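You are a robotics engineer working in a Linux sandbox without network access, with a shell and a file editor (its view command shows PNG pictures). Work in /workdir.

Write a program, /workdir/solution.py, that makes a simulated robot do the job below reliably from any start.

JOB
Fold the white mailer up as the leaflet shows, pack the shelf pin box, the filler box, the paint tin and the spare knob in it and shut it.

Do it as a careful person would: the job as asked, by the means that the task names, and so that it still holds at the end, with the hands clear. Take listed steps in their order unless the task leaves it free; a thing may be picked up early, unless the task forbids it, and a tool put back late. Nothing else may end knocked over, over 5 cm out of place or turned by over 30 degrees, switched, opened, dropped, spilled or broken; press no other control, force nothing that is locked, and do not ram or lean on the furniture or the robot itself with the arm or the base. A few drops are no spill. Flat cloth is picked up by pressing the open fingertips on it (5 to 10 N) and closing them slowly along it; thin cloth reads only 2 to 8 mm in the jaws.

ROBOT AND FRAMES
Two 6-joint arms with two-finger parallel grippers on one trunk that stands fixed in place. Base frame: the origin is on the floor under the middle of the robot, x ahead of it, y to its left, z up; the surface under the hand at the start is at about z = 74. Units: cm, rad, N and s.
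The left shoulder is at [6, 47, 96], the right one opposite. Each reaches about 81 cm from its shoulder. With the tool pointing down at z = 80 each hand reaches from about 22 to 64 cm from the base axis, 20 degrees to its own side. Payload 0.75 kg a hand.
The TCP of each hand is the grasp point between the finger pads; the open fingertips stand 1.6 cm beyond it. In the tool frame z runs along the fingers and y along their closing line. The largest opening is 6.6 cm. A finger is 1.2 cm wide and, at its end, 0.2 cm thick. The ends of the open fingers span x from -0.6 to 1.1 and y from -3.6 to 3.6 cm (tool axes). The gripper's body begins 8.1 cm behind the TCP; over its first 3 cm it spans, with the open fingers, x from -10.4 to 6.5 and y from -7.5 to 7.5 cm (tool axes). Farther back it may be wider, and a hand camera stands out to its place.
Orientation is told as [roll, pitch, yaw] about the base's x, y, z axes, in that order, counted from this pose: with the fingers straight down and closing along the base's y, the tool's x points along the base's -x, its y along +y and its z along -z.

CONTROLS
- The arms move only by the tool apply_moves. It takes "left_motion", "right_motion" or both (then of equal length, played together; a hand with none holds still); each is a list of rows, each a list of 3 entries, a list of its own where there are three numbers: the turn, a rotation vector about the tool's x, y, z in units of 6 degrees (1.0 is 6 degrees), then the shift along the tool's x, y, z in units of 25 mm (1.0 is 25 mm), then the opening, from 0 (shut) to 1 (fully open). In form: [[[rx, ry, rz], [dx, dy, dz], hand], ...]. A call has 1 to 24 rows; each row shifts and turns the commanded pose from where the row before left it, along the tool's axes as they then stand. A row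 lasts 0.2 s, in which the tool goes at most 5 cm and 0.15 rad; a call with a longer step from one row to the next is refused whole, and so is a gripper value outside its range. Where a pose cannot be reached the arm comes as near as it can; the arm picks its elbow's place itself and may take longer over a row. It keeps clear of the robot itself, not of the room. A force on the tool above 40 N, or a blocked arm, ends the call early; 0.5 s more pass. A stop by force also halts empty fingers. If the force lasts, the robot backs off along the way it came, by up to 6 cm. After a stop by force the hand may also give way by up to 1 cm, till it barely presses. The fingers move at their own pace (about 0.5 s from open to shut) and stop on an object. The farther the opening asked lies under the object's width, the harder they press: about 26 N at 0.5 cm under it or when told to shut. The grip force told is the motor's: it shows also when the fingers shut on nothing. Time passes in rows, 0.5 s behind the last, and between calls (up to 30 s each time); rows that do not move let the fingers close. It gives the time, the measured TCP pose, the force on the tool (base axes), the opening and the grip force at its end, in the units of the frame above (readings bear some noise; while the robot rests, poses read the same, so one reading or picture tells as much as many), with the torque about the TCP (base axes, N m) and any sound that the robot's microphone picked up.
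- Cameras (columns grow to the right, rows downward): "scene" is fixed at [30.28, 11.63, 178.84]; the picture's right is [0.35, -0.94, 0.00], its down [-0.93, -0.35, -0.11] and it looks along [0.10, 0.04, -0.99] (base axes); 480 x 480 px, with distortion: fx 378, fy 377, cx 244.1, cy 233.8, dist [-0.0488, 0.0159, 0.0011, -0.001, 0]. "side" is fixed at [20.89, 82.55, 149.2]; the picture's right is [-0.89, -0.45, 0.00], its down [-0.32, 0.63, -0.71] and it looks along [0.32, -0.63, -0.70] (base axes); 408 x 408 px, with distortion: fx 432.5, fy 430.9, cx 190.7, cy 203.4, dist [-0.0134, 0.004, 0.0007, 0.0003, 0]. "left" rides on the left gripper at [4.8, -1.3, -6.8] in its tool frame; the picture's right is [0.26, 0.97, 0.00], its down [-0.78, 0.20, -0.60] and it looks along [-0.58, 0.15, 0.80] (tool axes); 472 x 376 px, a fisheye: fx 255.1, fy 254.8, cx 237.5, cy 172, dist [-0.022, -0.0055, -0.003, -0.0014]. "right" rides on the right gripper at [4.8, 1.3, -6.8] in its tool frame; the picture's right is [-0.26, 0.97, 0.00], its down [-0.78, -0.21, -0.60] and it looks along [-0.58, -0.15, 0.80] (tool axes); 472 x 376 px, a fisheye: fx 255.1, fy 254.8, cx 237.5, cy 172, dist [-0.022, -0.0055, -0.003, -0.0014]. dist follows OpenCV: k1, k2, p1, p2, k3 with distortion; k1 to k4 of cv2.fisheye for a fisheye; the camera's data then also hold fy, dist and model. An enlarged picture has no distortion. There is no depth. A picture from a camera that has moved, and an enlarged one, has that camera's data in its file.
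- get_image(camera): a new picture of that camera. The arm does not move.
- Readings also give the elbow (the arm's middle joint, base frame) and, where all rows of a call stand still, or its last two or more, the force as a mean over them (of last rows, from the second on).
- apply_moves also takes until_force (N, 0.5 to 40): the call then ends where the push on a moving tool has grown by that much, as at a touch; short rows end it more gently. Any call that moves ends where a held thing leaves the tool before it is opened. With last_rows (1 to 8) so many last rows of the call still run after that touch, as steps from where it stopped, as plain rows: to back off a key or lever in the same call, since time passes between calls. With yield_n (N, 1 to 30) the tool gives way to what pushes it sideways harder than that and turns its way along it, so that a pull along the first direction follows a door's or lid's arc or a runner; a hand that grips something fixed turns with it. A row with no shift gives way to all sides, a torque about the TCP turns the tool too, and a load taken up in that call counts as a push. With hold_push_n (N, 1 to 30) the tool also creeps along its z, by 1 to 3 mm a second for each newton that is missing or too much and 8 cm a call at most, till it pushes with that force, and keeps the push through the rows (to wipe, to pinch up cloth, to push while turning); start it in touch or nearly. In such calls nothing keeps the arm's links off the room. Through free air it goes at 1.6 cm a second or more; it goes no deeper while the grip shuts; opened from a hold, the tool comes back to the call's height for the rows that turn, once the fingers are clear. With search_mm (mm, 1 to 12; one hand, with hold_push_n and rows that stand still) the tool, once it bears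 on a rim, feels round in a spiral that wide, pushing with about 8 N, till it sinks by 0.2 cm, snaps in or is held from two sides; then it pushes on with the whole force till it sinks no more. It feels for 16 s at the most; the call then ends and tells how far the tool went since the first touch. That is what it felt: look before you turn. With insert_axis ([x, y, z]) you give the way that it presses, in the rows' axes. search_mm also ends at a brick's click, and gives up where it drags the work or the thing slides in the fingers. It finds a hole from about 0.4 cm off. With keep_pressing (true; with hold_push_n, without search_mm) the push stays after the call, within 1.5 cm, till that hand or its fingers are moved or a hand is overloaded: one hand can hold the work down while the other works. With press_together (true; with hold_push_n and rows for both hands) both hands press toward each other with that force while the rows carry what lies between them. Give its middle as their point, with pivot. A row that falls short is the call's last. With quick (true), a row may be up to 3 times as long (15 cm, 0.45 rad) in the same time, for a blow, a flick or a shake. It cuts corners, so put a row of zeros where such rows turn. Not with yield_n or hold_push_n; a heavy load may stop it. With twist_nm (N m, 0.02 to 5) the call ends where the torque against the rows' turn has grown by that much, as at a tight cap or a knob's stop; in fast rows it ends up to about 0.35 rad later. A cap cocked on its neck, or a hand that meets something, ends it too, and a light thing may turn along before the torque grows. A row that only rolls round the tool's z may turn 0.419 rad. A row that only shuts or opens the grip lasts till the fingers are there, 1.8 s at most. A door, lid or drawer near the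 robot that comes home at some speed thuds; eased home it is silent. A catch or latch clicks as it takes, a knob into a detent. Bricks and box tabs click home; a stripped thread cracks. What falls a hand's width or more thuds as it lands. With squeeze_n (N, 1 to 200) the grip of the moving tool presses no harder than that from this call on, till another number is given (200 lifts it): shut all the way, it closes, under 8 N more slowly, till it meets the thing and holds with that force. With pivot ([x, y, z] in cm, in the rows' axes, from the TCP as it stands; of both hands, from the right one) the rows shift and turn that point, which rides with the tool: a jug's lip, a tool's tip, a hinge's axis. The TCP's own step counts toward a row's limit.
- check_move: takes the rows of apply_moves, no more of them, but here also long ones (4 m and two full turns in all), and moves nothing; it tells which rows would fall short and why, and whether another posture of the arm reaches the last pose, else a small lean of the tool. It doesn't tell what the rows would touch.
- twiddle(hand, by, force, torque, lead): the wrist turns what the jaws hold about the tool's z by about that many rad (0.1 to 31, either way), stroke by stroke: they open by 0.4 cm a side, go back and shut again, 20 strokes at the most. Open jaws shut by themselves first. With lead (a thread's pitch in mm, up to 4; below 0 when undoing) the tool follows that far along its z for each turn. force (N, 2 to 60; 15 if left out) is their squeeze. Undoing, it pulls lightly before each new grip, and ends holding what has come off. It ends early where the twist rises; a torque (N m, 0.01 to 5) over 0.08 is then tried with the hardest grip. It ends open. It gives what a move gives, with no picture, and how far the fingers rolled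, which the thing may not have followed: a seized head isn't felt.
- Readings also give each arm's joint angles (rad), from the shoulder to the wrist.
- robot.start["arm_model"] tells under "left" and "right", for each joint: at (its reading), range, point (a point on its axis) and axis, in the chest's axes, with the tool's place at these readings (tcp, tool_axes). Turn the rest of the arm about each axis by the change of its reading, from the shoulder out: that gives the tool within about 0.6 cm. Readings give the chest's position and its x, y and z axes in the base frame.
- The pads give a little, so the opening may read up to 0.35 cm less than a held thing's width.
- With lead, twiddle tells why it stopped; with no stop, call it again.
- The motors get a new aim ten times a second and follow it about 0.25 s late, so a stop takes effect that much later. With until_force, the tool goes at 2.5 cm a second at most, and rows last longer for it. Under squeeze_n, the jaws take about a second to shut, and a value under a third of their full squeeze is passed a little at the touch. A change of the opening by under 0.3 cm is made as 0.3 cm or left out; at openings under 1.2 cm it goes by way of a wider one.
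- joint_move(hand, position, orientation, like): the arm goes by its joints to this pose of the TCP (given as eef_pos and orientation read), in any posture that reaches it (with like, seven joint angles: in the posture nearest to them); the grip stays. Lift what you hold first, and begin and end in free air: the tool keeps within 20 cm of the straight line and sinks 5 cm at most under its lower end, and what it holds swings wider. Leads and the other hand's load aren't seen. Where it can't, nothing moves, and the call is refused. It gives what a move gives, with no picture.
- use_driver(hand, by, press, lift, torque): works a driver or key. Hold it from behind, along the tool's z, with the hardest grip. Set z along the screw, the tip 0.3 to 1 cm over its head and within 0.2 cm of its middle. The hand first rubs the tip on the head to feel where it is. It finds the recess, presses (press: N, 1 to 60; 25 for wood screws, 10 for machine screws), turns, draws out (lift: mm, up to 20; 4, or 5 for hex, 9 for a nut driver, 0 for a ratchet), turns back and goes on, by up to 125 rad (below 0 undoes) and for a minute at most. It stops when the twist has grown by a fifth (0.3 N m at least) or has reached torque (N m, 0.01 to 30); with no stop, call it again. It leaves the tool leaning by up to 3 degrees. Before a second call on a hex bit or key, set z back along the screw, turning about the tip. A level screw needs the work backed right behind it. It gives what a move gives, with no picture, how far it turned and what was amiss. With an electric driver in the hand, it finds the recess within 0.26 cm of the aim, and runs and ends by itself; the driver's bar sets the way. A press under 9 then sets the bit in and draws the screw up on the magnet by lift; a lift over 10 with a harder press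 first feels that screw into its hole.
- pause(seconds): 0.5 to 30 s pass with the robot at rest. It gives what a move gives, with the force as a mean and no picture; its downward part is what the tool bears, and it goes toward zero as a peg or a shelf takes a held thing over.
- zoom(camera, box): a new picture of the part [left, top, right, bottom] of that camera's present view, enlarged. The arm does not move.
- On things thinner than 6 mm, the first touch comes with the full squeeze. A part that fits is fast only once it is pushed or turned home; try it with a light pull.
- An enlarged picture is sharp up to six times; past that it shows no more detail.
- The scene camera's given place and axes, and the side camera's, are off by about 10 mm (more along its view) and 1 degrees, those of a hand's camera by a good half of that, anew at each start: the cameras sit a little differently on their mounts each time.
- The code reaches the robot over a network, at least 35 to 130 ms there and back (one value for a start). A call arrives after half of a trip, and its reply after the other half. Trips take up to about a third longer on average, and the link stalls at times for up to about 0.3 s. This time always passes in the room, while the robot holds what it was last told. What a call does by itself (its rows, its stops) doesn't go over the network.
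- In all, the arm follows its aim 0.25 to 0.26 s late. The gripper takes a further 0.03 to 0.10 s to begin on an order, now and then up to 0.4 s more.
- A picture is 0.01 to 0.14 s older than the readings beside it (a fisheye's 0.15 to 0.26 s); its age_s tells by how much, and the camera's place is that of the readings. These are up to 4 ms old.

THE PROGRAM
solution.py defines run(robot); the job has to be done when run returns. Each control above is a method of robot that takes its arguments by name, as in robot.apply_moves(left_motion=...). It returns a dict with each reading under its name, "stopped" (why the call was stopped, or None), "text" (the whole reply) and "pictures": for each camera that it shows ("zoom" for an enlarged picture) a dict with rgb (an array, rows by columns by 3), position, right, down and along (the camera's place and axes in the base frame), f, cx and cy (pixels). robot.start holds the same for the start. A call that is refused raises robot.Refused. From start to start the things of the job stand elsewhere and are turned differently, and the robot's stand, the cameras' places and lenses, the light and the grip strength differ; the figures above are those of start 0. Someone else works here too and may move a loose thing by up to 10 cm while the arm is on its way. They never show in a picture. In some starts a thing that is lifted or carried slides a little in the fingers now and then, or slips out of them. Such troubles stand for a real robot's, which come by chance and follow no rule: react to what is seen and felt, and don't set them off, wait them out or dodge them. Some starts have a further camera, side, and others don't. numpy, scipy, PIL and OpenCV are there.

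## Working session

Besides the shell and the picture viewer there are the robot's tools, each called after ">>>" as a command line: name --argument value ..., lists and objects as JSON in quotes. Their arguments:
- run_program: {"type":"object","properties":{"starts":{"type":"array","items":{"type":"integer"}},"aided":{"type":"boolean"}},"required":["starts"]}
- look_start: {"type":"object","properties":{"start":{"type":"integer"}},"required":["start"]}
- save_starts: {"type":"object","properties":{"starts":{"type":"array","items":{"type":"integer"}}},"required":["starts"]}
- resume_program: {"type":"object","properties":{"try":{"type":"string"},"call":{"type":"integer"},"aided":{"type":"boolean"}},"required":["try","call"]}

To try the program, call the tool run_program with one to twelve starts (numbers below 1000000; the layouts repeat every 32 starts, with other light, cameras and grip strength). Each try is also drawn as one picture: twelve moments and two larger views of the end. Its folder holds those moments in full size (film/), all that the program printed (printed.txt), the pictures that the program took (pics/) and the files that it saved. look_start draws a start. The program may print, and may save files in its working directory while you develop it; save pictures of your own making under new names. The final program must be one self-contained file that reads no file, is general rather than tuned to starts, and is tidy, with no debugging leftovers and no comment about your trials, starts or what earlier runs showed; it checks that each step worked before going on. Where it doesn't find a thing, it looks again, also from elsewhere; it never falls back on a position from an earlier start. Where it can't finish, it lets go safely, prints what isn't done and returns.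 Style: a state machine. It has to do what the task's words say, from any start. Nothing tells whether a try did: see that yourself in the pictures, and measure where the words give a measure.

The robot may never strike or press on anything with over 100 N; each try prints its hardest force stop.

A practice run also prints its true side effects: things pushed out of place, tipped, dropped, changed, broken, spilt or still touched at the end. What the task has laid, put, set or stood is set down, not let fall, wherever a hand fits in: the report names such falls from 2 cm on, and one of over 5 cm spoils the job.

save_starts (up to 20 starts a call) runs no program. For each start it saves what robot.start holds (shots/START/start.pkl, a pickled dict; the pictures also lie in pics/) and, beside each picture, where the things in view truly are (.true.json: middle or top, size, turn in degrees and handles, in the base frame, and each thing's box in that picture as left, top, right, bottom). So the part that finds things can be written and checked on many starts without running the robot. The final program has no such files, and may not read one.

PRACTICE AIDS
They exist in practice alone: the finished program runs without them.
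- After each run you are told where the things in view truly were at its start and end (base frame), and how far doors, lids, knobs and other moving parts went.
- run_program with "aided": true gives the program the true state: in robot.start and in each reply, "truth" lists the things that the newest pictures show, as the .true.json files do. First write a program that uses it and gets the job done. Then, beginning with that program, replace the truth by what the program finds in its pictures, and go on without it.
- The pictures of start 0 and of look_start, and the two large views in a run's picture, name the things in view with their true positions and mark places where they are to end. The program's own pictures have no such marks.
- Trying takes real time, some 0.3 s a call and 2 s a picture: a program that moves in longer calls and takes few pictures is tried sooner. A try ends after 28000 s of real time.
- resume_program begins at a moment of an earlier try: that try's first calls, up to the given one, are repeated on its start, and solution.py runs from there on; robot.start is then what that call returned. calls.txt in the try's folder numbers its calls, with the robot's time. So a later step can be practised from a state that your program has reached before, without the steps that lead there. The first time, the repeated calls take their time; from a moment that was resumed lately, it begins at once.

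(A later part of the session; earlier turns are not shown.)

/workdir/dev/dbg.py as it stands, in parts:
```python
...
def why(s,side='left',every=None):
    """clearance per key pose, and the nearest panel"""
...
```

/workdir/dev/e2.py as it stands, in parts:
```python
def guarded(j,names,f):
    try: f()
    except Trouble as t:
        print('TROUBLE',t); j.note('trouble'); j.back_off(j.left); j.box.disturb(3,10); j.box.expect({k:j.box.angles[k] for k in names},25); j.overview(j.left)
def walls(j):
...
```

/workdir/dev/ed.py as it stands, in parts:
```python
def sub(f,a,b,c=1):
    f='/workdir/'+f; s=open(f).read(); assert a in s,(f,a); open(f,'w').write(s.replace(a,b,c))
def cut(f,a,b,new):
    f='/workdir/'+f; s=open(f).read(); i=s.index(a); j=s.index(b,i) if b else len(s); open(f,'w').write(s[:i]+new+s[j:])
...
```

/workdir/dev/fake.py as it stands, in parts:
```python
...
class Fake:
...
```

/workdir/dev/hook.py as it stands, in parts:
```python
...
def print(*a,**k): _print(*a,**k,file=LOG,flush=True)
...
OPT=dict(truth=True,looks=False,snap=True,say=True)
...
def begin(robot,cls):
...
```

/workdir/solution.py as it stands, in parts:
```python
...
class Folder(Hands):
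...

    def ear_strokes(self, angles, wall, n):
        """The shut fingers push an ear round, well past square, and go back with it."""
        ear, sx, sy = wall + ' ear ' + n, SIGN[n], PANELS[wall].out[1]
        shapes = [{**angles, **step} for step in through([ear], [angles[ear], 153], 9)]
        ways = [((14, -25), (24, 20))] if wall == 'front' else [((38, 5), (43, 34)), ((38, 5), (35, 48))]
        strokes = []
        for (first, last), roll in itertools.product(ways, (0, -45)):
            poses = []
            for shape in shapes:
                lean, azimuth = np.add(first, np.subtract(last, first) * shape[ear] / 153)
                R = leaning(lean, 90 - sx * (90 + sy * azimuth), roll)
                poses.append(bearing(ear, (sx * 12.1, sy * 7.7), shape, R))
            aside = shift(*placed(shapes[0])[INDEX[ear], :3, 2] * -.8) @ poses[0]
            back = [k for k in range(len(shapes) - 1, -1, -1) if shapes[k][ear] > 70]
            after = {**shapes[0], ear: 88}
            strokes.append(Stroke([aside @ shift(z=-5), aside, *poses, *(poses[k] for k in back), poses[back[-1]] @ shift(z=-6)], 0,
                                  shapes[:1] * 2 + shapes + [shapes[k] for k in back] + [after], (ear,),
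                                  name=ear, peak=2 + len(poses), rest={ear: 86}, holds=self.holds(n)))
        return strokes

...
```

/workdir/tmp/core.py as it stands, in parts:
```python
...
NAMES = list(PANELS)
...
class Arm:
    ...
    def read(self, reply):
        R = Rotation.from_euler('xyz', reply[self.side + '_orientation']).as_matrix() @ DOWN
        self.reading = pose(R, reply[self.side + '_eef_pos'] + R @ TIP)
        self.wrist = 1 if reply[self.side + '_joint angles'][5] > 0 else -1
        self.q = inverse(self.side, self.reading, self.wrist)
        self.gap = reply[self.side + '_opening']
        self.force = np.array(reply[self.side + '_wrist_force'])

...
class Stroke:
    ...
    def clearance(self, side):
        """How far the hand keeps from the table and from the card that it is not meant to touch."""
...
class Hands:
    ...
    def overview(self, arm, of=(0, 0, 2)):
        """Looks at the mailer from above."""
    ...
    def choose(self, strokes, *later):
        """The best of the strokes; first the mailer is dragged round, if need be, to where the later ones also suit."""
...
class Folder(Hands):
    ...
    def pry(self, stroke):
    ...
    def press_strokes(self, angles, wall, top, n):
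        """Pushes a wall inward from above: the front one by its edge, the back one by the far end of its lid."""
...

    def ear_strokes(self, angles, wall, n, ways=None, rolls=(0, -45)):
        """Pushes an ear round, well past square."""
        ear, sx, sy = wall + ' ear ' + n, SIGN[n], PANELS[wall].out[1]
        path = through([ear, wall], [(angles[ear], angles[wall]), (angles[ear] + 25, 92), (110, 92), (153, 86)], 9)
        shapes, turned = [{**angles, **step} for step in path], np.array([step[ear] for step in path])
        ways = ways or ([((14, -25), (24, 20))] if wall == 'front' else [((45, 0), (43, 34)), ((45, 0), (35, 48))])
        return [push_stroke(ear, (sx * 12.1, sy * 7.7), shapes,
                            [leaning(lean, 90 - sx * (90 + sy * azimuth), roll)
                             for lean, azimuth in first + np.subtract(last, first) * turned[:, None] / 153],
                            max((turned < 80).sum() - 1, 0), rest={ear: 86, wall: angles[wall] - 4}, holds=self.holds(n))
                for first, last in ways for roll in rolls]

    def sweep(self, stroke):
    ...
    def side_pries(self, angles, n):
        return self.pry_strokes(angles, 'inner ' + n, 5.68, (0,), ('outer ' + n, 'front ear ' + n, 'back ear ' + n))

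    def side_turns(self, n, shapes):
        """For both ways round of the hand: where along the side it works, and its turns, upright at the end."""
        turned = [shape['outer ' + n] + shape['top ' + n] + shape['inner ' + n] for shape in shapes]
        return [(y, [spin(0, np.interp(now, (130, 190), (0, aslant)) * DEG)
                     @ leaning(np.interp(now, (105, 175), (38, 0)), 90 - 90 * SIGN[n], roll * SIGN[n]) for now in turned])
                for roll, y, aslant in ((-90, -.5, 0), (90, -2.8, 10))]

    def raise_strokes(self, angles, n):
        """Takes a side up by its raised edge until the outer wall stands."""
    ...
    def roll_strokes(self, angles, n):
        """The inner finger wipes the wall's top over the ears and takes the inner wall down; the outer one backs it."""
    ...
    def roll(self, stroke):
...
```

```bash
cd /workdir && cat src/30_vision.py src/45_room.py
```

```text
# ---------------------------------------------------------------- pictures

def lens(picture, points):
    """The pixels of points given in the camera's axes."""
    x, y, z = np.moveaxis(points, -1, 0)
    model, k = picture.get('model'), picture.get('dist')
    if model == 'fisheye':
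        r = np.hypot(x, y) + 1e-9
        t = np.minimum(np.arctan2(r, z), 1.45)
        scale = t * np.polyval([k[3], k[2], k[1], k[0], 1], t * t) / r
        u, v = x * scale, y * scale
    else:
        u, v = x / np.maximum(z, 1e-3), y / np.maximum(z, 1e-3)
        if k is not None:
            r2 = np.minimum(u * u + v * v, 2)
            scale = np.polyval([k[4], k[1], k[0], 1], r2)
            u, v = (u * scale + 2 * k[2] * u * v + k[3] * (r2 + 2 * u * u),
                    v * scale + k[2] * (r2 + 2 * v * v) + 2 * k[3] * u * v)
    return np.stack([picture['cx'] + picture['f'] * u, picture['cy'] + picture.get('fy', picture['f']) * v], -1)


def camera_pose(data):
    u, _, vt = np.linalg.svd(np.c_[data['right'], data['down'], data['along']])
    return pose(u @ vt, data['position'])


def project(picture, camera, points):
    return lens(picture, (points - camera[:3, 3]) @ camera[:3, :3])


def sample(image, pixels):
    flat = pixels.reshape(-1, 2).astype(np.float32)
    padded = np.vstack([flat, np.zeros((512 - len(flat) % 512, 2), np.float32)]).reshape(-1, 512, 2)
    values = cv2.remap(image, padded, None, cv2.INTER_LINEAR, borderMode=cv2.BORDER_REPLICATE)
    return values.reshape(-1, *image.shape[2:])[:len(flat)].reshape(*pixels.shape[:-1], *image.shape[2:])


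def disc(size):
    return cv2.getStructuringElement(cv2.MORPH_ELLIPSE, (size, size))


def clear_of_robot(rgb):
    """1 where the picture shows neither the black robot nor its own border."""
    bright = rgb.max(2)
    dark = (bright < .3 * np.percentile(bright, 90)).astype(np.uint8)
    clear = 1 - cv2.dilate(cv2.morphologyEx(dark, cv2.MORPH_OPEN, disc(11)), disc(9))
    clear[:3] = clear[-3:] = clear[:, :3] = clear[:, -3:] = 0
    return clear.astype(np.float32)


def across(pixels, along, outward):
    """Unit normals of lines in the picture, pointing to the outward side."""
    n = unit((along - pixels)[:, ::-1] * [1, -1])
    return n * np.where(((outward - pixels) * n).sum(1) < 0, -1, 1)[:, None]


def brightness_falls(image, clear, pixels, normals, reach):
    """The best fall in brightness along each normal: its offset in pixels and its strength."""
    s = np.arange(-reach - 1.5, reach + 1.6, .5)
    line = pixels[:, None] + s[:, None] * normals[:, None]
    values = sample(image, line)
    fall, s = values[:, :-4] - values[:, 4:], s[2:-2]
    strength = fall / (values[:, :-4] + 12) * (sample(clear, line[:, 2:-2]) > .99)
    peak = (fall[:, 1:-1] >= fall[:, :-2]) & (fall[:, 1:-1] > fall[:, 2:])
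    score = np.where(peak, np.minimum(strength[:, 1:-1], .35) * np.exp(-.5 * (s[1:-1] / reach) ** 2), 0)
    i, row = score.argmax(1) + 1, np.arange(len(pixels))
    a, b, c = fall[row, i - 1], fall[row, i], fall[row, i + 1]
    return s[i] + .25 * np.clip((a - c) / (a - 2 * b + c - 1e-6), -1, 1), np.where(score.max(1) > 0, strength[row, i], 0)


def robust_step(J, misfit, weight, scale, z):
    """A step of robust least squares for values z with a unit prior; gives the new z and its covariance."""
    step = np.zeros(len(z))
    for _ in range(3):
        w = weight / (1 + ((misfit - J @ step) / scale) ** 2) ** 2 / scale ** 2
        H = (J.T * w) @ J + np.eye(len(z))
        step = np.linalg.solve(H, (J.T * w) @ misfit - z)
    return z + step, np.linalg.inv(H)


def find_mount(picture, side, gap):
    """A hand camera's pose in its hand's frame, from the outline of the open fingers."""
    s = 1 if side == 'left' else -1
    nominal = camera_pose(dict(position=np.array([4.8, -1.3 * s, -6.8]) - TIP, right=[.26 * s, .97, 0],
                               down=[-.78, .205 * s, -.6], along=[-.58, .15 * s, .8]))
    lines = [((-.34, 0, 0), (.34, 0, 0), (0, -1, 0)), ((-.557, .019, -.2), (-2.593, .576, -6), (-1, -1, 0)),
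             ((.571, .382, -.4), (1.243, 1.714, -3.6), (1, 0, .3))]
    points, along, outward = (np.vstack(part) for part in zip(*[
        (np.linspace(a, b, 12) * [1, y, 1] + [0, y * gap / 2, 0], np.tile(np.subtract(b, a) * [1, y, 1], (12, 1)),
         np.tile(np.multiply(n, [1, y, 1]), (12, 1))) for y in (1, -1) for a, b, n in lines]))
    image = picture['rgb'].max(2).astype(np.float32)
    spread = np.r_[[.6] * 3, [.6 * DEG] * 3]

    def see(z, where=points):
        return project(picture, nudged(nominal, z * spread), where)

    z = np.zeros(6)
    normals = -across(see(z), see(z, points + .01 * along), see(z, points + .01 * outward))
    grid = np.stack(np.meshgrid(*[np.arange(-1.8, 1.81, .2)] * 3), -1).reshape(-1, 3)
    pixels = project(picture, nominal, points - grid[:, None])
    level = np.log(cv2.GaussianBlur(image, (0, 0), 1.5) + 15)
    contrast = np.minimum(sample(level, pixels - 4 * normals) - sample(level, pixels + 4 * normals), .8)
    z[:3] = grid[contrast.sum(1).argmax()] / spread[:3]
    for reach in (8, 8, 5, 5, 3, 3):
        pixels = see(z)
        offset, strength = brightness_falls(image, np.ones_like(image), pixels, normals, reach)
        J = np.stack([((see(z + e) - pixels) * normals).sum(1) / .01 for e in .01 * np.eye(6)], 1)
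        z, _ = robust_step(J, offset, strength > .2, max(.6, reach / 2 - 1), z)
    return nudged(nominal, z * spread)


# ---------------------------------------------------------------- the mailer in a picture

def edge_points():
    parts = [along_lines(p.cuts, .35) for p in PANELS.values()]
    return (np.vstack([p[0] for p in parts]), np.vstack([p[1] for p in parts]),
            np.repeat(np.arange(len(parts)), [len(p[0]) for p in parts]))


EDGE, EDGE_NORMAL, EDGE_OWNER = edge_points()


def ray_hits(moves, eye, points):
    """Where along the rays from the eye (0) through the points (1) each panel is met; inf where it is not."""
    hits = np.full((len(NAMES), len(points)), np.inf)
    for i, panel in enumerate(PANELS.values()):
        R, p = moves[i, :3, :3], moves[i, :3, 3]
        start, ray = (eye - p) @ R, (points - eye) @ R
        for z in (0, 2 * HALF):
            t = (z - start[2]) / (ray[:, 2] + 1e-12)
            met = within(panel.outline, start[:2] + t[:, None] * ray[:, :2]) & (t > 0)
            hits[i] = np.where(met, np.minimum(hits[i], t), hits[i])
    return hits


class EdgeFit:
    """Fits the mailer's cut edges to a picture.

    Its values z, each with a unit prior, are the mailer's slide and turn on the table,
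    the camera's shift and its turn about a pivot, and the creases' angles.
    """

    def __init__(self, picture, camera, pivot, angles, spread):
        self.picture, self.camera, self.pivot, self.angles, self.spread = picture, camera, pivot, angles, spread
        self.image = cv2.GaussianBlur(picture['rgb'][..., 2].astype(np.float32), (0, 0), .6)
        self.level = np.log(cv2.GaussianBlur(self.image, (0, 0), 2.5) + 15)
        self.clear = clear_of_robot(picture['rgb'])

    def state(self, z):
        """The move that corrects the camera's pose in the mailer's frame, and the angles."""
        x = z * self.spread
        move = pose(spin(2, x[2]), [x[0], x[1], 0]) @ pose(p=x[3:6]) @ about(self.pivot, x[6:9])
        return move, {name: self.angles[name] + d / DEG for name, d in zip(NAMES[1:], x[9:])}

    def view(self, z):
        """The edge points in sight: their pixels, normals, weights, and how the pixels move with z."""
        move, angles = self.state(z)
        camera, moves = move @ self.camera, placed(angles)
        eye, up = camera[:3, 3], moves[EDGE_OWNER, :3, 2]
        points = moved(moves, EDGE, EDGE_OWNER)
        facing = (unit(eye - points) * up).sum(1)
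        points += up * HALF * np.sign(facing)[:, None]
        hits = ray_hits(moves, eye, points)
        hits[EDGE_OWNER, np.arange(len(points))] = np.inf
        pixels = project(self.picture, camera, points)
        seen = (hits.min(0) > .995) & (abs(facing) > .12) & (sample(self.clear, pixels) > .99)
        outward = np.einsum('nij,nj->ni', moves[EDGE_OWNER, :3, :3], EDGE_NORMAL)
        seen &= unit(points - eye) @ camera[:3, 2] > .15
        seen &= np.isinf(hits.min(0)) | ((unit(eye - points) * outward).sum(1) > .2)    # over card, only the dark cut shows
        points, pixels, owner, outward = points[seen], pixels[seen], EDGE_OWNER[seen], outward[seen]
        slope = np.stack([project(self.picture, camera, points + .01 * e) - pixels for e in np.eye(3)], -1) / .01
        along = np.einsum('nij,nj->ni', slope, np.cross(up[seen], outward))
        normals = across(pixels, pixels + along, pixels + np.einsum('nij,nj->ni', slope, outward))
        pivot = apply(move, [self.pivot])[0]
        flow = [0 * points - EX, 0 * points - EY, np.cross(points, EZ)]
        flow += [0 * points - move[:3, i] for i in range(3)] + [np.cross(points - pivot, move[:3, i]) for i in range(3)]
        for i, panel in enumerate(PANELS.values()):
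            if i:
                arm = points - apply(moves[i], [panel.crease])
                flow.append(np.cross(moves[i, :3, :3] @ panel.axis, arm) * CARRIED[i, owner, None])
        J = np.einsum('nij,knj->nik', slope, np.array(flow)) * self.spread
        return pixels, normals, np.clip(np.linalg.norm(along, axis=1) * .35 / 4, 0, 1), J, owner

    def guesses(self, z0):
        """The best of many random values around z0, judged by the contrast across the edges."""
        pixels, normals, weight, J, _ = self.view(z0)
        if len(pixels) < 20:
            return []
        every = slice(None, None, len(pixels) // 250 + 1)
        pixels, normals, weight, J = pixels[every], normals[every], weight[every] * every.step, J[every]
        rng = np.random.default_rng(0)
        Z = rng.normal(size=(3000, len(z0))) * 1.2 - z0
        for k in range(4):
            at = pixels + np.moveaxis(J @ Z.T, -1, 0)
            contrast = np.clip(sample(self.level, at - 4 * normals) - sample(self.level, at + 4 * normals), 0, .6)
            score = contrast * sample(self.clear, at) @ weight - .15 * ((Z + z0) ** 2).sum(1)
            best = Z[np.argsort(-score)[:25]]
            Z = np.vstack([best, np.repeat(best, 40, 0) + rng.normal(size=(1000, len(z0))) * .4 / (k + 1)])
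        return [z0 + best[i] for i in (0, 10, 24)]

    def refine(self, z):
        for reach in (12, 8, 5, 5, 3, 3, 2, 2):
            pixels, normals, weight, J, owner = self.view(z)
            if len(pixels) < 20:
                return None
            offset, strength = brightness_falls(self.image, self.clear, pixels, normals, reach)
            found = weight * np.clip((strength - .06) / .12, 0, 1)
            z, covariance = robust_step(np.einsum('ni,nik->nk', normals, J), offset, found / 4, max(.7, reach / 2.5), z)
        good = found * np.exp(-offset ** 2)
        return dict(z=z, covariance=covariance * np.outer(self.spread, self.spread), pixels=pixels, good=good, weight=weight, owner=owner,
                    share=good.sum() / weight.sum(), score=good.sum() - .3 * weight.sum() - .5 * z @ z)

    def solve(self):
        start = np.zeros(len(self.spread))
        fits = [fit for fit in map(self.refine, [start] + self.guesses(start)) if fit]
        return max(fits, key=lambda fit: fit['score'], default=None)


# ---------------------------------------------------------------- the table from above

CELL = .5
GRID = np.stack(np.meshgrid(np.arange(10, 95, CELL), np.arange(-50, 90, CELL), [TABLE], indexing='ij'), -1)[:, :, 0]
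TRAY = np.array([(-8.5, -10, 1), (8.5, -10, 1), (8.5, 10, 1), (-8.5, 10, 1)])
STAND_FRONT = 17.5    # nothing on the table may come nearer to the robot's stand


def cells(points):
    return (points[..., :2] - GRID[0, 0, :2]) / CELL


def opened(mask, size):
    return cv2.morphologyEx(mask.astype(np.uint8), cv2.MORPH_OPEN, disc(size)) > 0


def grown(mask, size):
    return cv2.dilate(mask.astype(np.uint8), disc(size)) > 0


class TopView:
    """A picture laid on the table's plane and sorted into wood, white card and blue tray."""

    def __init__(self, picture, camera):
        self.eye = camera[:3, 3]
        pixels = project(picture, camera, GRID)
        self.seen = ((pixels > 0) & (pixels < np.array(picture['rgb'].shape[1::-1]) - 1)).all(-1)
        self.rgb = sample(cv2.GaussianBlur(picture['rgb'].astype(np.float32), (0, 0), .7), pixels) + 4
        warmth, bright = np.log(self.rgb[..., 0] / self.rgb[..., 2]), self.rgb.mean(-1)
        middle = self.seen & (abs(GRID[..., 0] - 50) < 15) & (abs(GRID[..., 1] - 15) < 50)
        lit = middle & (bright > .6 * np.percentile(bright[middle], 80))
        pale, warm = np.percentile(warmth[lit], [5, 75])
        level = np.median(bright[lit & (warmth > (pale + warm) / 2)])
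        self.wood = self.seen & (warmth > .5 * pale + .5 * warm) & (bright > .3 * level)
        self.blue = self.seen & (warmth < pale - .25)
        self.white = self.seen & ~self.wood & ~self.blue & (bright > .68 * level)

    def cover(self, polygons):
        """The cells that polygons in the base frame hide in this view."""
        mask = np.zeros(GRID.shape[:2], np.uint8)
        for points in polygons:
            points = self.eye + (points - self.eye) * (self.eye[2] - TABLE) / np.maximum(self.eye[2] - points[:, 2:], 3)
            cv2.fillPoly(mask, [(cells(points)[:, ::-1] * 8).round().astype(np.int32)], 1, shift=3)
        return mask > 0

    def find(self, colour, polygons, near, radius, yaws):
        """The spot within the radius where a thing's silhouette fits best, and how well it fits (up to 1)."""
        evidence = (2. * colour - self.wood - self.white - self.blue).astype(np.float32)
        allowed = np.linalg.norm(GRID[..., :2] - near[:2], axis=-1) < radius
        i, j = cells(np.asarray(near, float)).round().astype(int)
        fits = []
        for yaw in yaws:
            inside = self.cover([apply(on_table([*GRID[i, j, :2], yaw]), polygon) for polygon in polygons])
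            border = grown(inside, 11) & ~inside
            kernel = (inside / inside.sum() - border / border.sum()).astype(np.float32) / 2
            score = cv2.filter2D(evidence, -1, kernel, anchor=(int(j), int(i)), borderType=cv2.BORDER_CONSTANT) * allowed
            at = np.unravel_index(score.argmax(), score.shape)
            fits.append((score[at], *GRID[at][:2], yaw))
        return np.array(max(fits)[1:]), max(fits)[0]


class Room:
    """Where the table begins and what else stands on it."""

    def __init__(self, view, spot, angles):
        mailer = grown(view.cover([apply(on_table(spot), face) for face in faces(angles)]), 9)
        known = view.seen & ~mailer & (abs(GRID[..., 1] - 20) < 45)
        wooden = (view.wood & known).sum(1) > .35 * known.sum(1)
        self.front = GRID[np.convolve(wooden, np.ones(8), 'valid').argmax(), 0, 0]
        self.tray, score = view.find(view.blue, [TRAY], (42, -14), 30, np.arange(0, 180, 5) * DEG)
        if score < .25:
            raise Trouble('the tray is not in sight')
        low = view.cover([apply(on_table(self.tray), TRAY * [1.05, 1.05, 0])])
        tall = opened(view.white & ~mailer & ~grown(low, 5) & (GRID[..., 0] > self.front + 3), 3)
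        tall = opened(cv2.morphologyEx(tall.astype(np.uint8), cv2.MORPH_CLOSE, disc(9)), 9)
        self.free = cv2.distanceTransform((~(low | tall)).astype(np.uint8), cv2.DIST_L2, 3) * CELL
        rim = np.unique((GRID[tall & grown(~tall, 3)] / 3).round(), axis=0) * [3, 3, 0]
        self.tall = np.vstack([rim + (TABLE + z) * EZ for z in range(0, 30, 4)])
        self.points = np.vstack([self.tall, GRID[::4, ::4][low[::4, ::4]] + 2.6 * EZ])

    def margin(self, angles, frames):
        """How well the mailer, so folded, stands on the table and clear of other things in each of the frames."""
        points = card(angles)
        rim = cv2.convexHull(points[:, :2].astype(np.float32))[:, 0].astype(float)
        outline = np.vstack([rim, along_lines([np.vstack([rim, rim[:1]])], 5)[0][:, :2]])
        outline = apply(frames, points[np.linalg.norm(outline[:, None] - points[:, :2], axis=-1).argmin(1)])
        stands = apply(frames, np.vstack([np.insert(PANELS['floor'].outline, 2, 0, 1), points.mean(0) * 1.5]))
        at = np.clip(cells(outline).round().astype(int), 0, np.array(self.free.shape) - 1)
        return np.min([self.free[at[..., 0], at[..., 1]].min(-1) - 1.5, outline[..., 0].min(-1) - STAND_FRONT,
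                       stands[..., 0].min(-1) - self.front - .5], 0)
```

```bash
cd /workdir && cat dev/hook.py dev/e2.py dev/dbg.py dev/b.sh dev/ed.py dev/t15.py
```

```text
# ======== dev hook
import pickle, os
np.set_printoptions(precision=2,suppress=True,linewidth=200)
TN={'front':'front wall','back':'back wall','lid':'lid','tuck':'tuck flap'}
for s_,w_ in(('L','left'),('R','right')):
    TN.update({'front ear '+s_:w_+' front ear','back ear '+s_:w_+' back ear','wing '+s_:w_+' lid wing','outer '+s_:w_+' outer wall','top '+s_:w_+' wall top','inner '+s_:w_+' inner wall'})
SN={k:''.join(w[0] for w in k.split()) if ' ' in k else k[0].upper() for k in TN}
_print=print; LOG=open('log.txt','w')
def print(*a,**k): _print(*a,**k,file=LOG,flush=True)
class Spy:
    def __init__(s,r):
        s.r=r; s.start=r.start; s.Refused=r.Refused; s.truth={}; s.fresh=set(); s.t=0; s.n=0; s.fake=getattr(r,'fake',0) is True; s.take(r.start)
        if 'left_eef_pos' not in s.start: s.start=s.pause(seconds=.5)
    def take(s,r):
        s.t=r.get('time',s.t)
        if r.get('truth'): s.fresh={t['name'] for t in r['truth']}
        for t in r.get('truth',[]): s.truth[t['name']]=t
        if 'short' in r.get('text',''): print('  TEXT',r['text'][:300])
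        if 'sound' in r: print('  SOUND',r['sound'])
        return r
    def __getattr__(s,k):
        def f(**a): s.n+=1; return s.take(getattr(s.r,k)(**a))
        return f
    def angles(s): return {k:s.truth['white mailer '+v]['now'] for k,v in TN.items() if 'white mailer '+v in s.truth}
    def spot(s): t=s.truth['white mailer']; return np.array([*t['centre'][:2],t['yaw']*DEG])
    def say(s):
        if 'white mailer' not in s.truth: return ''
        t=s.truth['white mailer']
        return 'TRUE %s %.0f%s '%(t['centre'],t['yaw'],' tilt %d'%t['tilt'] if t['tilt'] else '')+' '.join('%s=%.0f%s'%(SN[k],v,'' if 'white mailer '+TN[k] in s.fresh else '?') for k,v in s.angles().items() if abs(v)>1.5)
IMS=[]
def keep(im,tag=''):
    im=cv2.resize(np.ascontiguousarray(im[...,::-1]),(300,int(300*im.shape[0]/im.shape[1])),interpolation=cv2.INTER_AREA); im=np.vstack([im,np.zeros((300-im.shape[0],300,3),np.uint8)])
    cv2.putText(im,'%d %s'%(len(IMS),tag),(3,14),0,.5,(0,0,255),1); IMS.append(im); k=(len(IMS)-1)//16; L=IMS[16*k:]
    cv2.imwrite('m%s.png'%(k or ''),np.vstack([np.hstack((L+[L[0]*0]*3)[i:i+4]) for i in range(0,len(L),4)]))
def drawn(P,f):
    im=P['rgb'].copy()
    for u,g in zip(f['pixels'],f['good']) if f else (): cv2.circle(im,tuple(int(v+.5) for v in u),1,(0,200,0) if g>.2 else (255,0,0),-1)
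    return im
OPT=dict(truth=True,looks=False,snap=True,say=True)
_fit,_look=Tracker.fit,Tracker.look
def fit_(s,arm,P):
    s.was=s.frame; a,f=_fit(s,arm,P); s.last=(P,f); s.args=dict(picture=P,camera=a.camera,pivot=a.pivot,angles=dict(a.angles),spread=a.spread); return a,f
DUMP=open('looks.pkl','wb')
def look_(s,arm,wide=False):
    r=arm.robot
    if r.fake: s.slide=np.zeros(3); s.angles={k:(r.r.pried if v==12 else v) for k,v in s.angles.items()}; return True
    ok=_look(s,arm,wide); P,f=s.last
    if OPT['looks'] or not ok: keep(drawn(P,f),'look %d'%r.n)
    T={k:v for k,v in r.angles().items() if 'white mailer '+TN[k] in r.fresh}
    if OPT['say'] or not ok: print('  look%d%s %s %.2f/%d est %s %.0f'%(r.n,arm.side[0],'' if ok else 'FAIL',f['share'] if f else 0,f['good'].sum() if f else 0,s.x[:2].round(1),wrap(s.x[2])/DEG),' '.join('%s=%.0f'%(SN[k],v) for k,v in s.angles.items() if (abs(v-T.get(k,v))>3 if T else abs(v)>1.5)),r.say())
    rec=dict(s.args,truth=T,n=r.n,side=arm.side,frame=s.was,spot=r.spot() if 'white mailer' in r.fresh else None)
    if OPT['truth'] and T:
        bad=any(abs(s.angles[k]-v)>6 for k,v in T.items()); s.expect(T,1.5)
        if not ok or bad:
            if not ok and 'white mailer' in r.fresh: s.disturb(.8,2,r.spot())
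            pic=arm.picture; arm.picture=lambda:P; ok=_look(s,arm); del arm.picture; print('    with truth',ok,'%.2f'%(s.last[1] or {'share':0})['share']); s.expect(T,1.5); ok=True
    pickle.dump(rec,DUMP); DUMP.flush()
    return ok
Tracker.fit,Tracker.look=fit_,look_
def note(s,tag,cam='side',half=60,arm=None,at=(0,0,3),snap=True):
    r=s.robot; arm=arm or s.left
    if r.fake: return
    if OPT['snap'] and snap:
        P=r.start['pictures'].get(cam) if 'pictures' in r.start else None
        P=s.cams.get(cam) or s.cams['scene']; cam=cam if cam in s.cams else 'scene'
        u,v=np.clip(project(P,camera_pose(P),(arm.pose()[:3,3]*.6+apply(s.box.frame,[at])[0]*.4)[None])[0],half,P['rgb'].shape[0]-half)
        keep(r.zoom(camera=cam,box=[int(x) for x in(u-half,v-half,u+half,v+half)])['pictures']['zoom']['rgb'],tag)
    else: r.get_image(camera=arm.side)
    print('  %s@%d gap %.2f Fz %.0f'%(tag,r.n,arm.gap,arm.force[2]),r.say())
Hands.note=note
_drag=Hands.drag
def drag_(s,handle,back,cell,start):
    print('drag by',handle.name,'to',SPOTS[cell]/[1,1,DEG]); _drag(s,handle,back,cell,start)
Hands.drag=drag_
def begin(robot,cls):
    r=Spy(robot); j=cls(r)
    for a in j.arms.values():
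        a.resync()
        if a.gap<6.4: a.jaws(OPEN)
        a.mount=find_mount(a.picture(),a.side,a.gap)
    j.cams={}
    for c in('side','scene'):
        try: j.cams[c]=r.get_image(camera=c)['pictures'][c]
        except r.Refused: pass
    j.box.expect({k:v for k,v in r.angles().items() if v>1.5},2); print('begin',r.say())
    if r.fake: j.box.x[:3]=r.spot(); P=j.cams['scene']; v=TopView(P,camera_pose(P)); flat=dict.fromkeys(NAMES[1:],0.); j.room=Room(v,v.find(v.white,faces(flat),np.array([46,28]),32,np.arange(-180,180,5)*DEG)[0],flat); j.park(j.right); j.overview(j.left)
    elif max(j.box.angles.values())>1.5: j.survey(r.spot(),9,r.spot()[2]+np.arange(-5,6,5)*DEG)
    else: j.survey(np.array([46,28]),32,np.arange(-180,180,5)*DEG)
    return j
def guarded(j,names,f):
    try: f()
    except Trouble as t:
        print('TROUBLE',t); j.note('trouble'); j.back_off(j.left); j.box.disturb(3,10); j.box.expect({k:j.box.angles[k] for k in names},25); j.overview(j.left)
def walls(j):
    A=lambda k:j.box.angles[k]
    for wall in('front','back'):
        for k in range(9):
            if A(wall)>74: break
            n=max('LR',key=lambda n:A(wall+' ear '+n)); ear=wall+' ear '+n
            def f():
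                if A(ear)<20 and A(wall)<30:
                    S=[s for m in(n if A(ear)>3 else 'LR') for s in j.pry_strokes(j.box.angles,wall+' ear '+m,5.05,(7.8*PANELS[wall].out[1],))]
                    s=j.choose(S); print('pry',s.name); j.pry(s)
                else: s=j.choose(j.wall_strokes(wall,n)); print('bend',ear,s.wrist); j.bend(s)
            guarded(j,(wall,ear),f)
        else: raise SystemExit('wall failed')
def ears(j,n):
    for wall in('back','front'):
        ear=wall+' ear '+n
        for k in range(3):
            A=j.box.angles
            if A[ear]>73: break
            def f():
                B={**A,'back ear '+n:86}; C={**B,'front ear '+n:86}
                s=j.choose(j.ear_strokes(A,wall,n),j.ear_strokes(B,'front',n),j.roll_strokes({**C,'inner '+n:20},n),j.side_pries(C,n)); print('ear',ear,s.wrist); j.sweep(s)
            guarded(j,(wall,ear),f)
        else: raise SystemExit('ear failed')
def side(j,n):
    N=[k+' '+n for k in('outer','top','inner')]
    for k in range(4):
        A=j.box.angles
        if sum(A[k] for k in N)>19: break
        def f(): s=j.choose(j.side_pries(A,n)); print('pry',s.wrist); j.pry(s)
        guarded(j,N,f)
    else: raise SystemExit('pry failed')
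    s=j.choose(j.roll_strokes(j.box.angles,n)); print('roll',s.wrist); j.roll(s)
def run(robot):
    j=begin(robot,Folder); walls(j); ears(j,'R'); side(j,'R'); OPT['looks']=True; j.overview(j.left)
import sys,runpy,os,pickle
sys.argv=['x','29']
src=open('/workdir/dev/fake.py').read().rsplit('os.chdir',1)[0]; exec(src)
exec(open('/workdir/tmp/core.py').read()); exec(open('/workdir/dev/hook.py').read())
os.chdir('/workdir/tmp')
def survey(j,S,arm=None,tag=''):
    arm=arm or j.left; st=j.room.margin(j.box.angles,SPOT_FRAMES)
    for s in S:
        m=j.margin(arm,s,SPOT_FRAMES); ms=np.where(st>0,m,-1); c=np.unravel_index(ms.argmax(),m.shape)
        ok=(ms>.1).sum((0,1))
        print(tag,getattr(s,'name',''),'clr %.1f'%s.clearance(arm.side),'best %.2f'%ms.max(),SPOTS[c]/[1,1,DEG],'n',ok.sum(),'yaws',''.join('.' if k==0 else '+' if k<20 else '#' for k in ok))
    return S
def why(s,side='left',every=None):
    """clearance per key pose, and the nearest panel"""
    out=[]
    for k in (s.keys if every is None else range(0,len(s.poses),every)):
        pts=apply(inv(s.poses[k]),card(s.shapes[k])); un=~np.isin(CARD_OWNER,[INDEX[n] for n in s.touch])
        b=body_distance(side,pts)-HALF; f=np.where(un,finger_distance(pts,s.gaps[k])-HALF+.5,9); t=apply(s.poses[k],body_corners(side))[:,2].min()
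        v,w=min((t,'table'),(b.min(),'b:'+SN.get(NAMES[CARD_OWNER[b.argmin()]],'floor')),(f.min(),'f:'+SN.get(NAMES[CARD_OWNER[f.argmin()]],'floor')))
        out.append('%d:%.1f%s'%(k,v,w))
    return ' '.join(out)
print=_print
# usage: b.sh EXP START [lines]
cd /workdir; cat src/[1-8]*.py > tmp/core.py; cat tmp/core.py dev/hook.py dev/$1.py > solution.py; python dev/fake.py $2 2>&1 | tail -8; tail -${3:-12} tmp/log.txt
def sub(f,a,b,c=1):
    f='/workdir/'+f; s=open(f).read(); assert a in s,(f,a); open(f,'w').write(s.replace(a,b,c))
def cut(f,a,b,new):
    f='/workdir/'+f; s=open(f).read(); i=s.index(a); j=s.index(b,i) if b else len(s); open(f,'w').write(s[:i]+new+s[j:])
K,M,V,A,R,P,H,F,HK='src/10_kin.py src/20_model.py src/30_vision.py src/40_arm.py src/45_room.py src/50_plan.py src/60_hands.py src/70_fold.py dev/hook.py'.split()
__name__='x'
exec(open('/workdir/dev/t14.py').read())
j=begin(Fake(29),Folder); j.room.front=24
A={**dict.fromkeys(NAMES[1:],0.),'front':88,'back':87}; j.box.angles=A; st=j.room.margin(A,SPOT_FRAMES)
sel=(SPOTS[...,1]<42)&(st>0)&(abs(abs(SPOTS[...,2])-90*DEG)<45*DEG)
for n in 'LR':
  hm=j.hold_margins(j.holds(n),SPOT_FRAMES)[1].max(-1); idx=sel&(hm>.1); FRS=SPOT_FRAMES[idx]; print(n,len(FRS))
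  cnt=lambda s,br:int((reach_margin('left',FRS[:,None]@s.poses[s.keys],br)>.1).sum())
  for wall in('back','front'):
    print(' press',wall,[(i,round(float(s.clearance('left')),1),cnt(s,1),cnt(s,-1)) for i,s in enumerate(j.press_strokes({**A,wall:60},wall,153,n)) if s.clearance('left')>.2])
  for wall in('back','front'):
    out=[]
    cands=[((l0,a0),(l1,a1)) for l0 in(40,48,56) for a0 in(0,15,30) for l1 in(35,45) for a1 in(35,50,65)] if wall=='back' else [((14,-25),(24,20)),((14,-25),(24,0))]
    for w in cands:
      for roll in(0,45,-45):
        s=j.ear_strokes(A,wall,n,[w],[roll])[0]; c=s.clearance('left')
        if c>(.8 if wall=='back' else 0):
          for br in(1,-1): out.append((cnt(s,br),w,roll,br,round(float(c),1)))
    print(n,wall,*sorted(out)[::-1][:6],sep='\n   ')
    A[wall+' ear '+n]=85
  for nm,S in(('raise',j.raise_strokes({**A,'inner '+n:20},n)),('roll',j.roll_strokes({**A,'inner '+n:30,'outer '+n:50},n))): print(nm,[(round(float(s.clearance('left')),1),cnt(s,1)) for s in S])
  for wall in('back','front'): A[wall+' ear '+n]=0
```

```bash
cd /workdir && python - <<'E'
exec(open('/workdir/dev/ed.py').read())
sub(F,"def ear_strokes(self, angles, wall, n, ways=None, rolls=(0, -45)):","def ear_strokes(self, angles, wall, n):")
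sub(F,"""        ways = ways or ([((14, -25), (24, 20))] if wall == 'front' else [((45, 0), (43, 34)), ((45, 0), (35, 48))])
""","""        ways, rolls = (([((14, -25), (24, 0)), ((14, -25), (24, 20))], (0, -45)) if wall == 'front' else
                       ([((48, 30), (35, 65)), ((48, 15), (35, 65))], (-45, 45)))
""")
E
cat dev/t14.py; cat > dev/t17.py <<'E'
__name__='x'
exec(open('/workdir/dev/t14.py').read())
j=begin(Fake(29),Folder); j.room.front=24
A={**dict.fromkeys(NAMES[1:],0.),'front':88,'back':87,'front ear R':85,'back ear R':85,'front ear L':85,'back ear L':85}
for n in 'RL':
  for s in j.raise_strokes({**A,'inner '+n:20},n): print(n,'raise',why(s))
  for s in j.roll_strokes({**A,'inner '+n:30,'outer '+n:50},n): print(n,'roll',why(s))
E
cat src/[1-8]*.py > tmp/core.py; python dev/t17.py
```

```text
exec(open('/workdir/dev/dbg.py').read())
import sys
def line(tag,M,st):
    ms=np.where(st>0,M,-1); ok=(ms>.1).sum((0,1)); c=np.unravel_index(ms.argmax(),ms.shape)
    print('%-16s'%tag,'%.2f'%ms.max(),'%4d'%ok.sum(),''.join('.' if k==0 else '+' if k<8 else '#' for k in ok),SPOTS[c]/[1,1,DEG]); return ms
def best(j,S,room=.1):
    S=[s for s in S if s.clearance('left')>room]; S+=[s.other_wrist() for s in S]
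    return np.max([j.margin(j.left,s,SPOT_FRAMES) for s in S],0)
if __name__=='__main__':
  for start in(29,5):
    j=begin(Fake(start),Folder); print('front',j.room.front,'tray',j.room.tray)
    for n,done in(('L',0),('R',1)):
        A={**dict.fromkeys(NAMES[1:],0.),'front':82,'back':80}
        if done: A.update({k+' L':90 for k in('outer','top','inner','front ear','back ear')})
        j.box.angles=A; st=j.room.margin(A,SPOT_FRAMES); L=[]
        for wall in('back','front'): L.append(line(wall+' ear '+n,best(j,j.ear_strokes(wall,n)),st)); A[wall+' ear '+n]=80
        L.append(line('pry',best(j,j.pry_strokes('inner '+n,5.68,(0,),('outer '+n,'front ear '+n,'back ear '+n))),st))
        A['inner '+n]=20; S=j.roll_strokes(n)
        if start==29 and n=='L':
            for s in S: print(why(s))
        L.append(line('roll',best(j,S),st)); line('ALL',np.min(L,0),st)
begin TRUE [46.4, 25.6, 74.1] -66 
R raise 0:4.9table 2:3.6table 5:5.7table 7:6.1b:iR 10:5.7b:wR 12:4.5b:wR 14:3.3b:wR 17:2.4b:wR 19:1.6b:T 21:0.5b:T 24:0.6b:T 26:2.3b:wR 29:3.0b:wR 31:7.2f:wR
R raise 0:4.9table 2:3.6table 5:5.7table 7:6.6b:iR 10:6.8b:iR 12:5.8f:feR 14:4.7f:feR 17:3.8f:feR 19:2.8b:T 21:0.2b:T 24:1.5b:T 26:3.7f:feR 29:4.4f:feR 31:9.0f:oR
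R roll 0:6.0b:wR 3:3.3b:wR 6:1.9b:wR 9:0.8b:wR 11:0.6b:wR 14:0.4b:wR 17:0.3b:wR 20:0.3b:L 23:0.3b:L 26:0.3b:wR 28:0.3b:L 31:0.2b:L 34:0.2b:L 37:0.1b:wR
R roll 0:7.5b:iR 3:5.2f:F 6:4.0f:F 9:3.2f:F 11:2.8b:T 14:1.0b:T 17:-0.1b:T 20:-0.0b:T 23:0.4b:T 26:0.4b:T 28:0.4b:T 31:0.3b:L 34:0.2b:wR 37:0.2b:wR
L raise 0:4.9table 2:3.6table 5:5.7table 7:6.2b:iL 10:6.5b:iL 12:6.0f:feL 14:4.5b:wL 17:2.4b:wL 19:1.9b:wL 21:1.1b:L 24:1.7b:wL 26:2.2b:wL 29:3.6b:wL 31:7.2f:wL
L raise 0:4.9table 2:3.6table 5:5.7table 7:6.5b:iL 10:6.7b:iL 12:5.8f:feL 14:4.7f:feL 17:3.8f:feL 19:2.8b:T 21:0.2b:T 24:1.5b:T 26:3.7f:feL 29:4.4f:feL 31:9.0f:oL
L roll 0:7.2f:wL 3:5.2b:iL 6:3.6b:wL 9:0.9b:wL 11:0.5b:wL 14:0.4b:wL 17:0.3b:wL 20:0.3b:wL 23:0.3b:wL 26:0.3b:wL 28:0.3b:wL 31:0.2b:wL 34:0.2b:L 37:0.1b:wL
L roll 0:7.0b:iL 3:4.5b:iL 6:4.0f:F 9:3.2f:F 11:2.8b:T 14:1.0b:T 17:-0.1b:T 20:-0.0b:T 23:0.4b:T 26:0.4b:T 28:0.4b:T 31:0.3b:L 34:0.2b:wL 37:0.2b:wL
```

```bash
cd /workdir && python - <<'E'
exec(open('/workdir/dev/ed.py').read())
sub(F,"((-90, -.5, 0), (90, -2.8, 10))","((-90, -1.5, 0), (90, -3.2, 12))")
sub(F,"np.interp(now, (130, 190), (0, aslant))","np.interp(now, (110, 160), (0, aslant))")
cut('dev/e2.py','def ears(j,n):',None,'''def later(j,n):
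    A=j.box.angles; B={**A,'front':88,'back':87}; C={**B,'back ear '+n:86,'front ear '+n:86}
    return [j.roll_strokes({**C,'inner '+n:30,'outer '+n:50},n),j.ear_strokes(B,'back',n),j.ear_strokes({**B,'back ear '+n:86},'front',n),j.side_pries(C,n),j.raise_strokes({**C,'inner '+n:20},n)]
def press(j,wall,top,n,*more):
    def f():
        s=j.choose(j.press_strokes(j.box.angles,wall,top,n),*more); print('press',wall,top,s.wrist); j.sweep(s)
    guarded(j,(wall,),f)
def ears(j,n):
    for wall in('back','front'):
        ear=wall+' ear '+n
        for k in range(3):
            A=j.box.angles
            if A[ear]>73: break
            def f():
                s=j.choose(j.ear_strokes(A,wall,n),*later(j,n)); print('ear',ear,s.wrist); j.sweep(s)
            guarded(j,(wall,ear),f)
        else: raise SystemExit('ear failed')
def side(j,n):
    N=[k+' '+n for k in('outer','top','inner')]
    for k in range(4):
        A=j.box.angles
        if sum(A[k] for k in N)>19: break
        def f(): s=j.choose(j.side_pries(A,n)); print('pry',s.wrist); j.pry(s)
        guarded(j,N,f)
    else: raise SystemExit('pry failed')
    s=j.choose(j.raise_strokes(j.box.angles,n)); print('raise',s.wrist); j.sweep(s)
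    s=j.choose(j.roll_strokes(j.box.angles,n)); print('roll',s.wrist); j.roll(s)
def run(robot):
    j=begin(robot,Folder); walls(j)
    press(j,'back',153,'R',*later(j,'R')); press(j,'front',153,'R',*later(j,'R'))
    ears(j,'R'); OPT['looks']=True; j.overview(j.left)
''')
E
export NOW='{"front wall":80,"back wall":79,"left front ear":9}' AT='[54.3,63.1,68]'; time sh dev/b.sh e2 29 30
```

```text
ear failed
begin TRUE [54.3, 63.1, 74.1] 68 F=80 B=79 feL=9
TROUBLE the hand does not fit in
TROUBLE the hand does not fit in
TROUBLE the hand does not fit in
TROUBLE the hand does not fit in
TROUBLE the hand does not fit in
real	0m7.527s
user	0m7.639s
sys	0m0.100s
```

```bash
cd /workdir && cat > dev/t17.py <<'E'
__name__='x'
exec(open('/workdir/dev/t14.py').read())
j=begin(Fake(29),Folder); j.room.front=24
A={**dict.fromkeys(NAMES[1:],0.),'front':80,'back':79,'front ear L':9}
j.box.angles=A
exec(open('/workdir/dev/e2.py').read())
for w in('back','front'): print(w,[round(float(s.clearance('left')),1) for s in j.press_strokes(A,w,153,'R')])
for g in later(j,'R'):
    print(g[0].name,[round(float(s.clearance('left')),1) for s in g])
for s in later(j,'R')[0]: print(why(s))
for s in later(j,'R')[2]: print(why(s))
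for s in j.press_strokes(A,'back',153,'R')[:4]: print(why(s))
E
python dev/t17.py
```

```text
begin TRUE [46.4, 25.6, 74.1] -66 
back [3.1, 2.9, 3.1, 2.9, 3.0, 3.1, 3.0, 3.1, 3.0, 2.8, 3.0, 2.8]
front [1.7, -0.9, 1.7, 2.8, 2.9, 2.8, 2.9, 2.8, 1.5, -1.1, 1.5, 2.8]
inner R [1.1, 0.8]
back ear R [1.4, 0.3, 1.0, 0.3]
front ear R [0.2, 1.0, -0.6, 0.4]
inner R [-0.5, -0.5]
inner R [1.4, 1.0]
0:6.2b:wR 3:3.5b:wR 6:2.3b:wR 9:1.5b:wR 11:1.4b:wR 14:1.3b:wR 17:1.3b:wR 20:1.3b:L 23:1.3b:L 26:1.3b:L 28:1.3b:wR 31:1.2b:L 34:1.2b:L 37:1.1b:wR
0:7.6b:iR 3:5.0f:F 6:3.8f:F 9:2.9f:F 11:2.6f:F 14:1.3b:T 17:1.3b:T 20:1.3b:T 23:1.2b:T 26:1.3b:T 28:1.2b:T 31:1.1b:T 34:0.9f:F 37:0.8f:F
0:5.1f:F 2:3.0f:oR 5:2.5f:oR 7:2.5f:oR 9:1.6b:wR 12:0.5b:wR 14:0.2b:wR 16:0.2b:wR 18:0.6b:wR 21:0.9b:L 23:0.4b:wR 25:0.2b:wR 28:0.5b:wR 30:3.7b:wR
0:5.0f:F 2:2.7f:oR 5:2.6f:oR 7:2.5f:oR 9:2.1b:wR 12:1.3b:wR 14:1.2b:wR 16:1.2f:F 18:1.1f:F 21:1.0f:F 23:1.1f:F 25:1.2b:wR 28:1.3b:wR 30:4.0b:wR
0:5.1f:F 2:3.0f:oR 5:2.5f:oR 7:2.5f:oR 9:1.2b:wR 12:0.2b:wR 14:-0.4b:wR 16:-0.5b:wR 18:-0.2b:wR 21:-0.3b:wR 23:-0.6b:wR 25:-0.5b:wR 28:0.2b:wR 30:3.1b:wR
0:5.0f:F 2:2.7f:oR 5:2.6f:oR 7:2.5f:oR 9:2.2b:wR 12:1.3b:wR 14:1.1b:L 16:0.4b:wR 18:0.7b:wR 21:0.9b:wR 23:0.6b:wR 25:0.7b:wR 28:1.3b:wR 30:3.6b:wR
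0:7.4f:L 2:3.7f:L 5:3.4f:L 7:3.3f:L 10:3.2f:L 12:3.2f:L 15:3.1f:L 17:3.1f:L 20:3.1f:L 22:3.2f:L 25:3.2f:L 27:3.3f:L 30:3.5f:L 32:8.4f:L
0:7.2f:L 2:3.4f:L 5:3.3f:L 7:3.3f:L 10:3.2f:L 12:3.1f:L 15:2.9f:L 17:2.9f:L 20:3.0f:L 22:3.1f:L 25:3.3f:L 27:3.3f:L 30:3.3f:L 32:8.3f:L
0:7.4f:L 2:3.7f:L 5:3.4f:L 7:3.3f:L 10:3.2f:L 12:3.2f:L 15:3.1f:L 17:3.1f:L 20:3.1f:L 22:3.2f:L 25:3.2f:L 27:3.3f:L 30:3.5f:L 32:8.4f:L
0:7.3f:L 2:3.6f:L 5:3.4f:L 7:3.4f:L 10:3.2f:L 12:3.1f:L 15:3.0f:L 17:2.9f:L 20:3.0f:L 22:3.1f:L 25:3.3f:L 27:3.4f:L 30:3.4f:L 32:8.3f:L
```

```bash
cd /workdir && python - <<'E'
exec(open('/workdir/dev/ed.py').read())
sub(F,"5.68, (0,), ('outer '","5.68, (-1.8,), ('outer '")
E
cat src/[1-8]*.py > tmp/core.py; cat >> dev/t17.py <<'E'
for s in later(j,'R')[3]: print(why(s))
E
python dev/t17.py | tail -2;  export NOW='{"front wall":80,"back wall":79,"left front ear":9}' AT='[54.3,63.1,68]'; time sh dev/b.sh e2 29 30
```

```text
0:3.4b:wR 1:3.4b:wR 2:1.9b:wR 3:1.4b:wR 4:1.3b:wR 5:0.9b:F
0:3.5b:wR 1:3.5b:wR 2:1.2b:wR 3:-1.0b:wR 4:-1.6b:wR 5:-1.7b:wR
FAKE ok 37 calls 69.00000000000044
begin TRUE [54.3, 63.1, 74.1] 68 F=80 B=79 feL=9
drag by front to [44. 26. 80.]
press back 153 1
press front 153 1
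ear back ear R 1
ear front ear R 1
real	0m12.742s
user	0m12.097s
sys	0m0.855s
```

>>> resume_program --try "039_start29" --call 318 --aided true

```text
start 29: the program crashed; ended at 691 s after 64 calls; force stops 0; side effects: spares left inner is still touched; picture: runs/041_start29/film.png
truly, at the start (base frame, cm): white mailer middle [46.4, 25.6, 74.1], turned -66.0 degrees; shelf pin box middle [46.0, -19.1, 75.4], turned 152.0 degrees; white mailer inside top [46.8, 25.8, 74.3], turned -66.0 degrees; filler box middle [39.9, -14.3, 75.3], turned -125.0 degrees; paint tin middle [51.1, -10.9, 75.5], turned 148.0 degrees; spare knob middle [44.9, -6.6, 75.5], turned 148.0 degrees; white mailer front wall middle [38.9, 22.2, 74.1], turned to 0.0 degrees (shut 90.0, open 0.0); white mailer right front ear middle [43.4, 12.3, 74.1], turned to -0.0 degrees (shut 90.0, open 0.0); white mailer right outer wall middle [51.3, 14.9, 74.1], turned to -0.0 degrees (shut 90.0, open 0.0); white mailer left front ear middle [34.5, 32.1, 74.1], turned to -0.0 degrees (shut 90.0, open 0.0); white mailer right wall top middle [52.6, 11.9, 74.1], turned to 0.0 degrees (shut 90.0, open 0.0); white mailer left outer wall middle [41.6, 36.3, 74.1], turned to -0.0 degrees (shut 90.0, open 0.0); white mailer back wall middle [54.0, 29.0, 74.1], turned to -0.0 degrees (shut 90.0, open 0.0); white mailer right inner wall middle [53.9, 9.0, 74.1], turned to 0.0 degrees (shut 90.0, open 0.0); white mailer right back ear middle [58.3, 19.1, 74.1], turned to 0.0 degrees (shut 90.0, open 0.0); shallow blue tray middle [45.4, -13.0, 74.7], turned 148.0 degrees
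truly, at the end (base frame, cm): white mailer middle [44.8, 25.7, 74.2], turned 79.0 degrees; shelf pin box middle [46.0, -19.1, 75.4], turned 152.0 degrees; white mailer inside top [44.4, 25.8, 74.3], turned 79.0 degrees; filler box middle [39.9, -14.3, 75.3], turned -125.0 degrees; paint tin middle [51.1, -10.9, 75.5], turned 148.0 degrees; spare knob middle [44.9, -6.6, 75.5], turned 148.0 degrees; white mailer left inner wall middle [41.3, 7.9, 74.1], turned to 0.0 degrees (shut 90.0, open 0.0); white mailer left wall top middle [41.9, 11.0, 74.1], turned to -0.0 degrees (shut 90.0, open 0.0); white mailer tuck flap middle [38.5, 26.9, 92.9], turned to -9.5 degrees (shut 90.0, open 0.0); white mailer left outer wall middle [42.5, 14.2, 74.2], turned to -0.0 degrees (shut 90.0, open 0.0); white mailer left front ear middle [48.2, 14.0, 76.9], turned to 9.2 degrees (shut 90.0, open 0.0); white mailer left back ear middle [37.2, 16.1, 76.9], turned to 5.3 degrees (shut 90.0, open 0.0); white mailer lid middle [38.7, 26.9, 85.1], turned to 9.8 degrees (shut 90.0, open 0.0); white mailer left lid wing middle [36.9, 17.2, 85.2], turned to 0.7 degrees (shut 90.0, open 0.0); white mailer right lid wing middle [40.6, 36.5, 85.2], turned to 1.2 degrees (shut 90.0, open 0.0); white mailer front wall middle [50.6, 24.6, 77.0], turned to 78.1 degrees (shut 90.0, open 0.0)
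truly, parts that move: white mailer front wall turns from 90 (shut) to 0 (open) degrees: 0 at the start, 0 to 80 on the way, 78.1 at the end; white mailer right front ear turns from 90 (shut) to 0 (open) degrees: -0 at the start, -1.4 to -0 on the way, -1.3 at the end; white mailer right outer wall turns from 90 (shut) to 0 (open) degrees: -0 at the start, -0 to 0.5 on the way, 0.4 at the end; white mailer left front ear turns from 90 (shut) to 0 (open) degrees: -0 at the start, -0 to 9.2 on the way, 9.2 at the end; white mailer right wall top turns from 90 (shut) to 0 (open) degrees: 0 at the start, 0 to 0 on the way, 0 at the end; white mailer left outer wall turns from 90 (shut) to 0 (open) degrees: -0 at the start, -4.3 to 0.8 on the way, -0 at the end; white mailer back wall turns from 90 (shut) to 0 (open) degrees: -0 at the start, -0 to 81.4 on the way, 81.4 at the end; white mailer right inner wall turns from 90 (shut) to 0 (open) degrees: 0 at the start, 0 to 0 on the way, 0 at the end
ear failed
```

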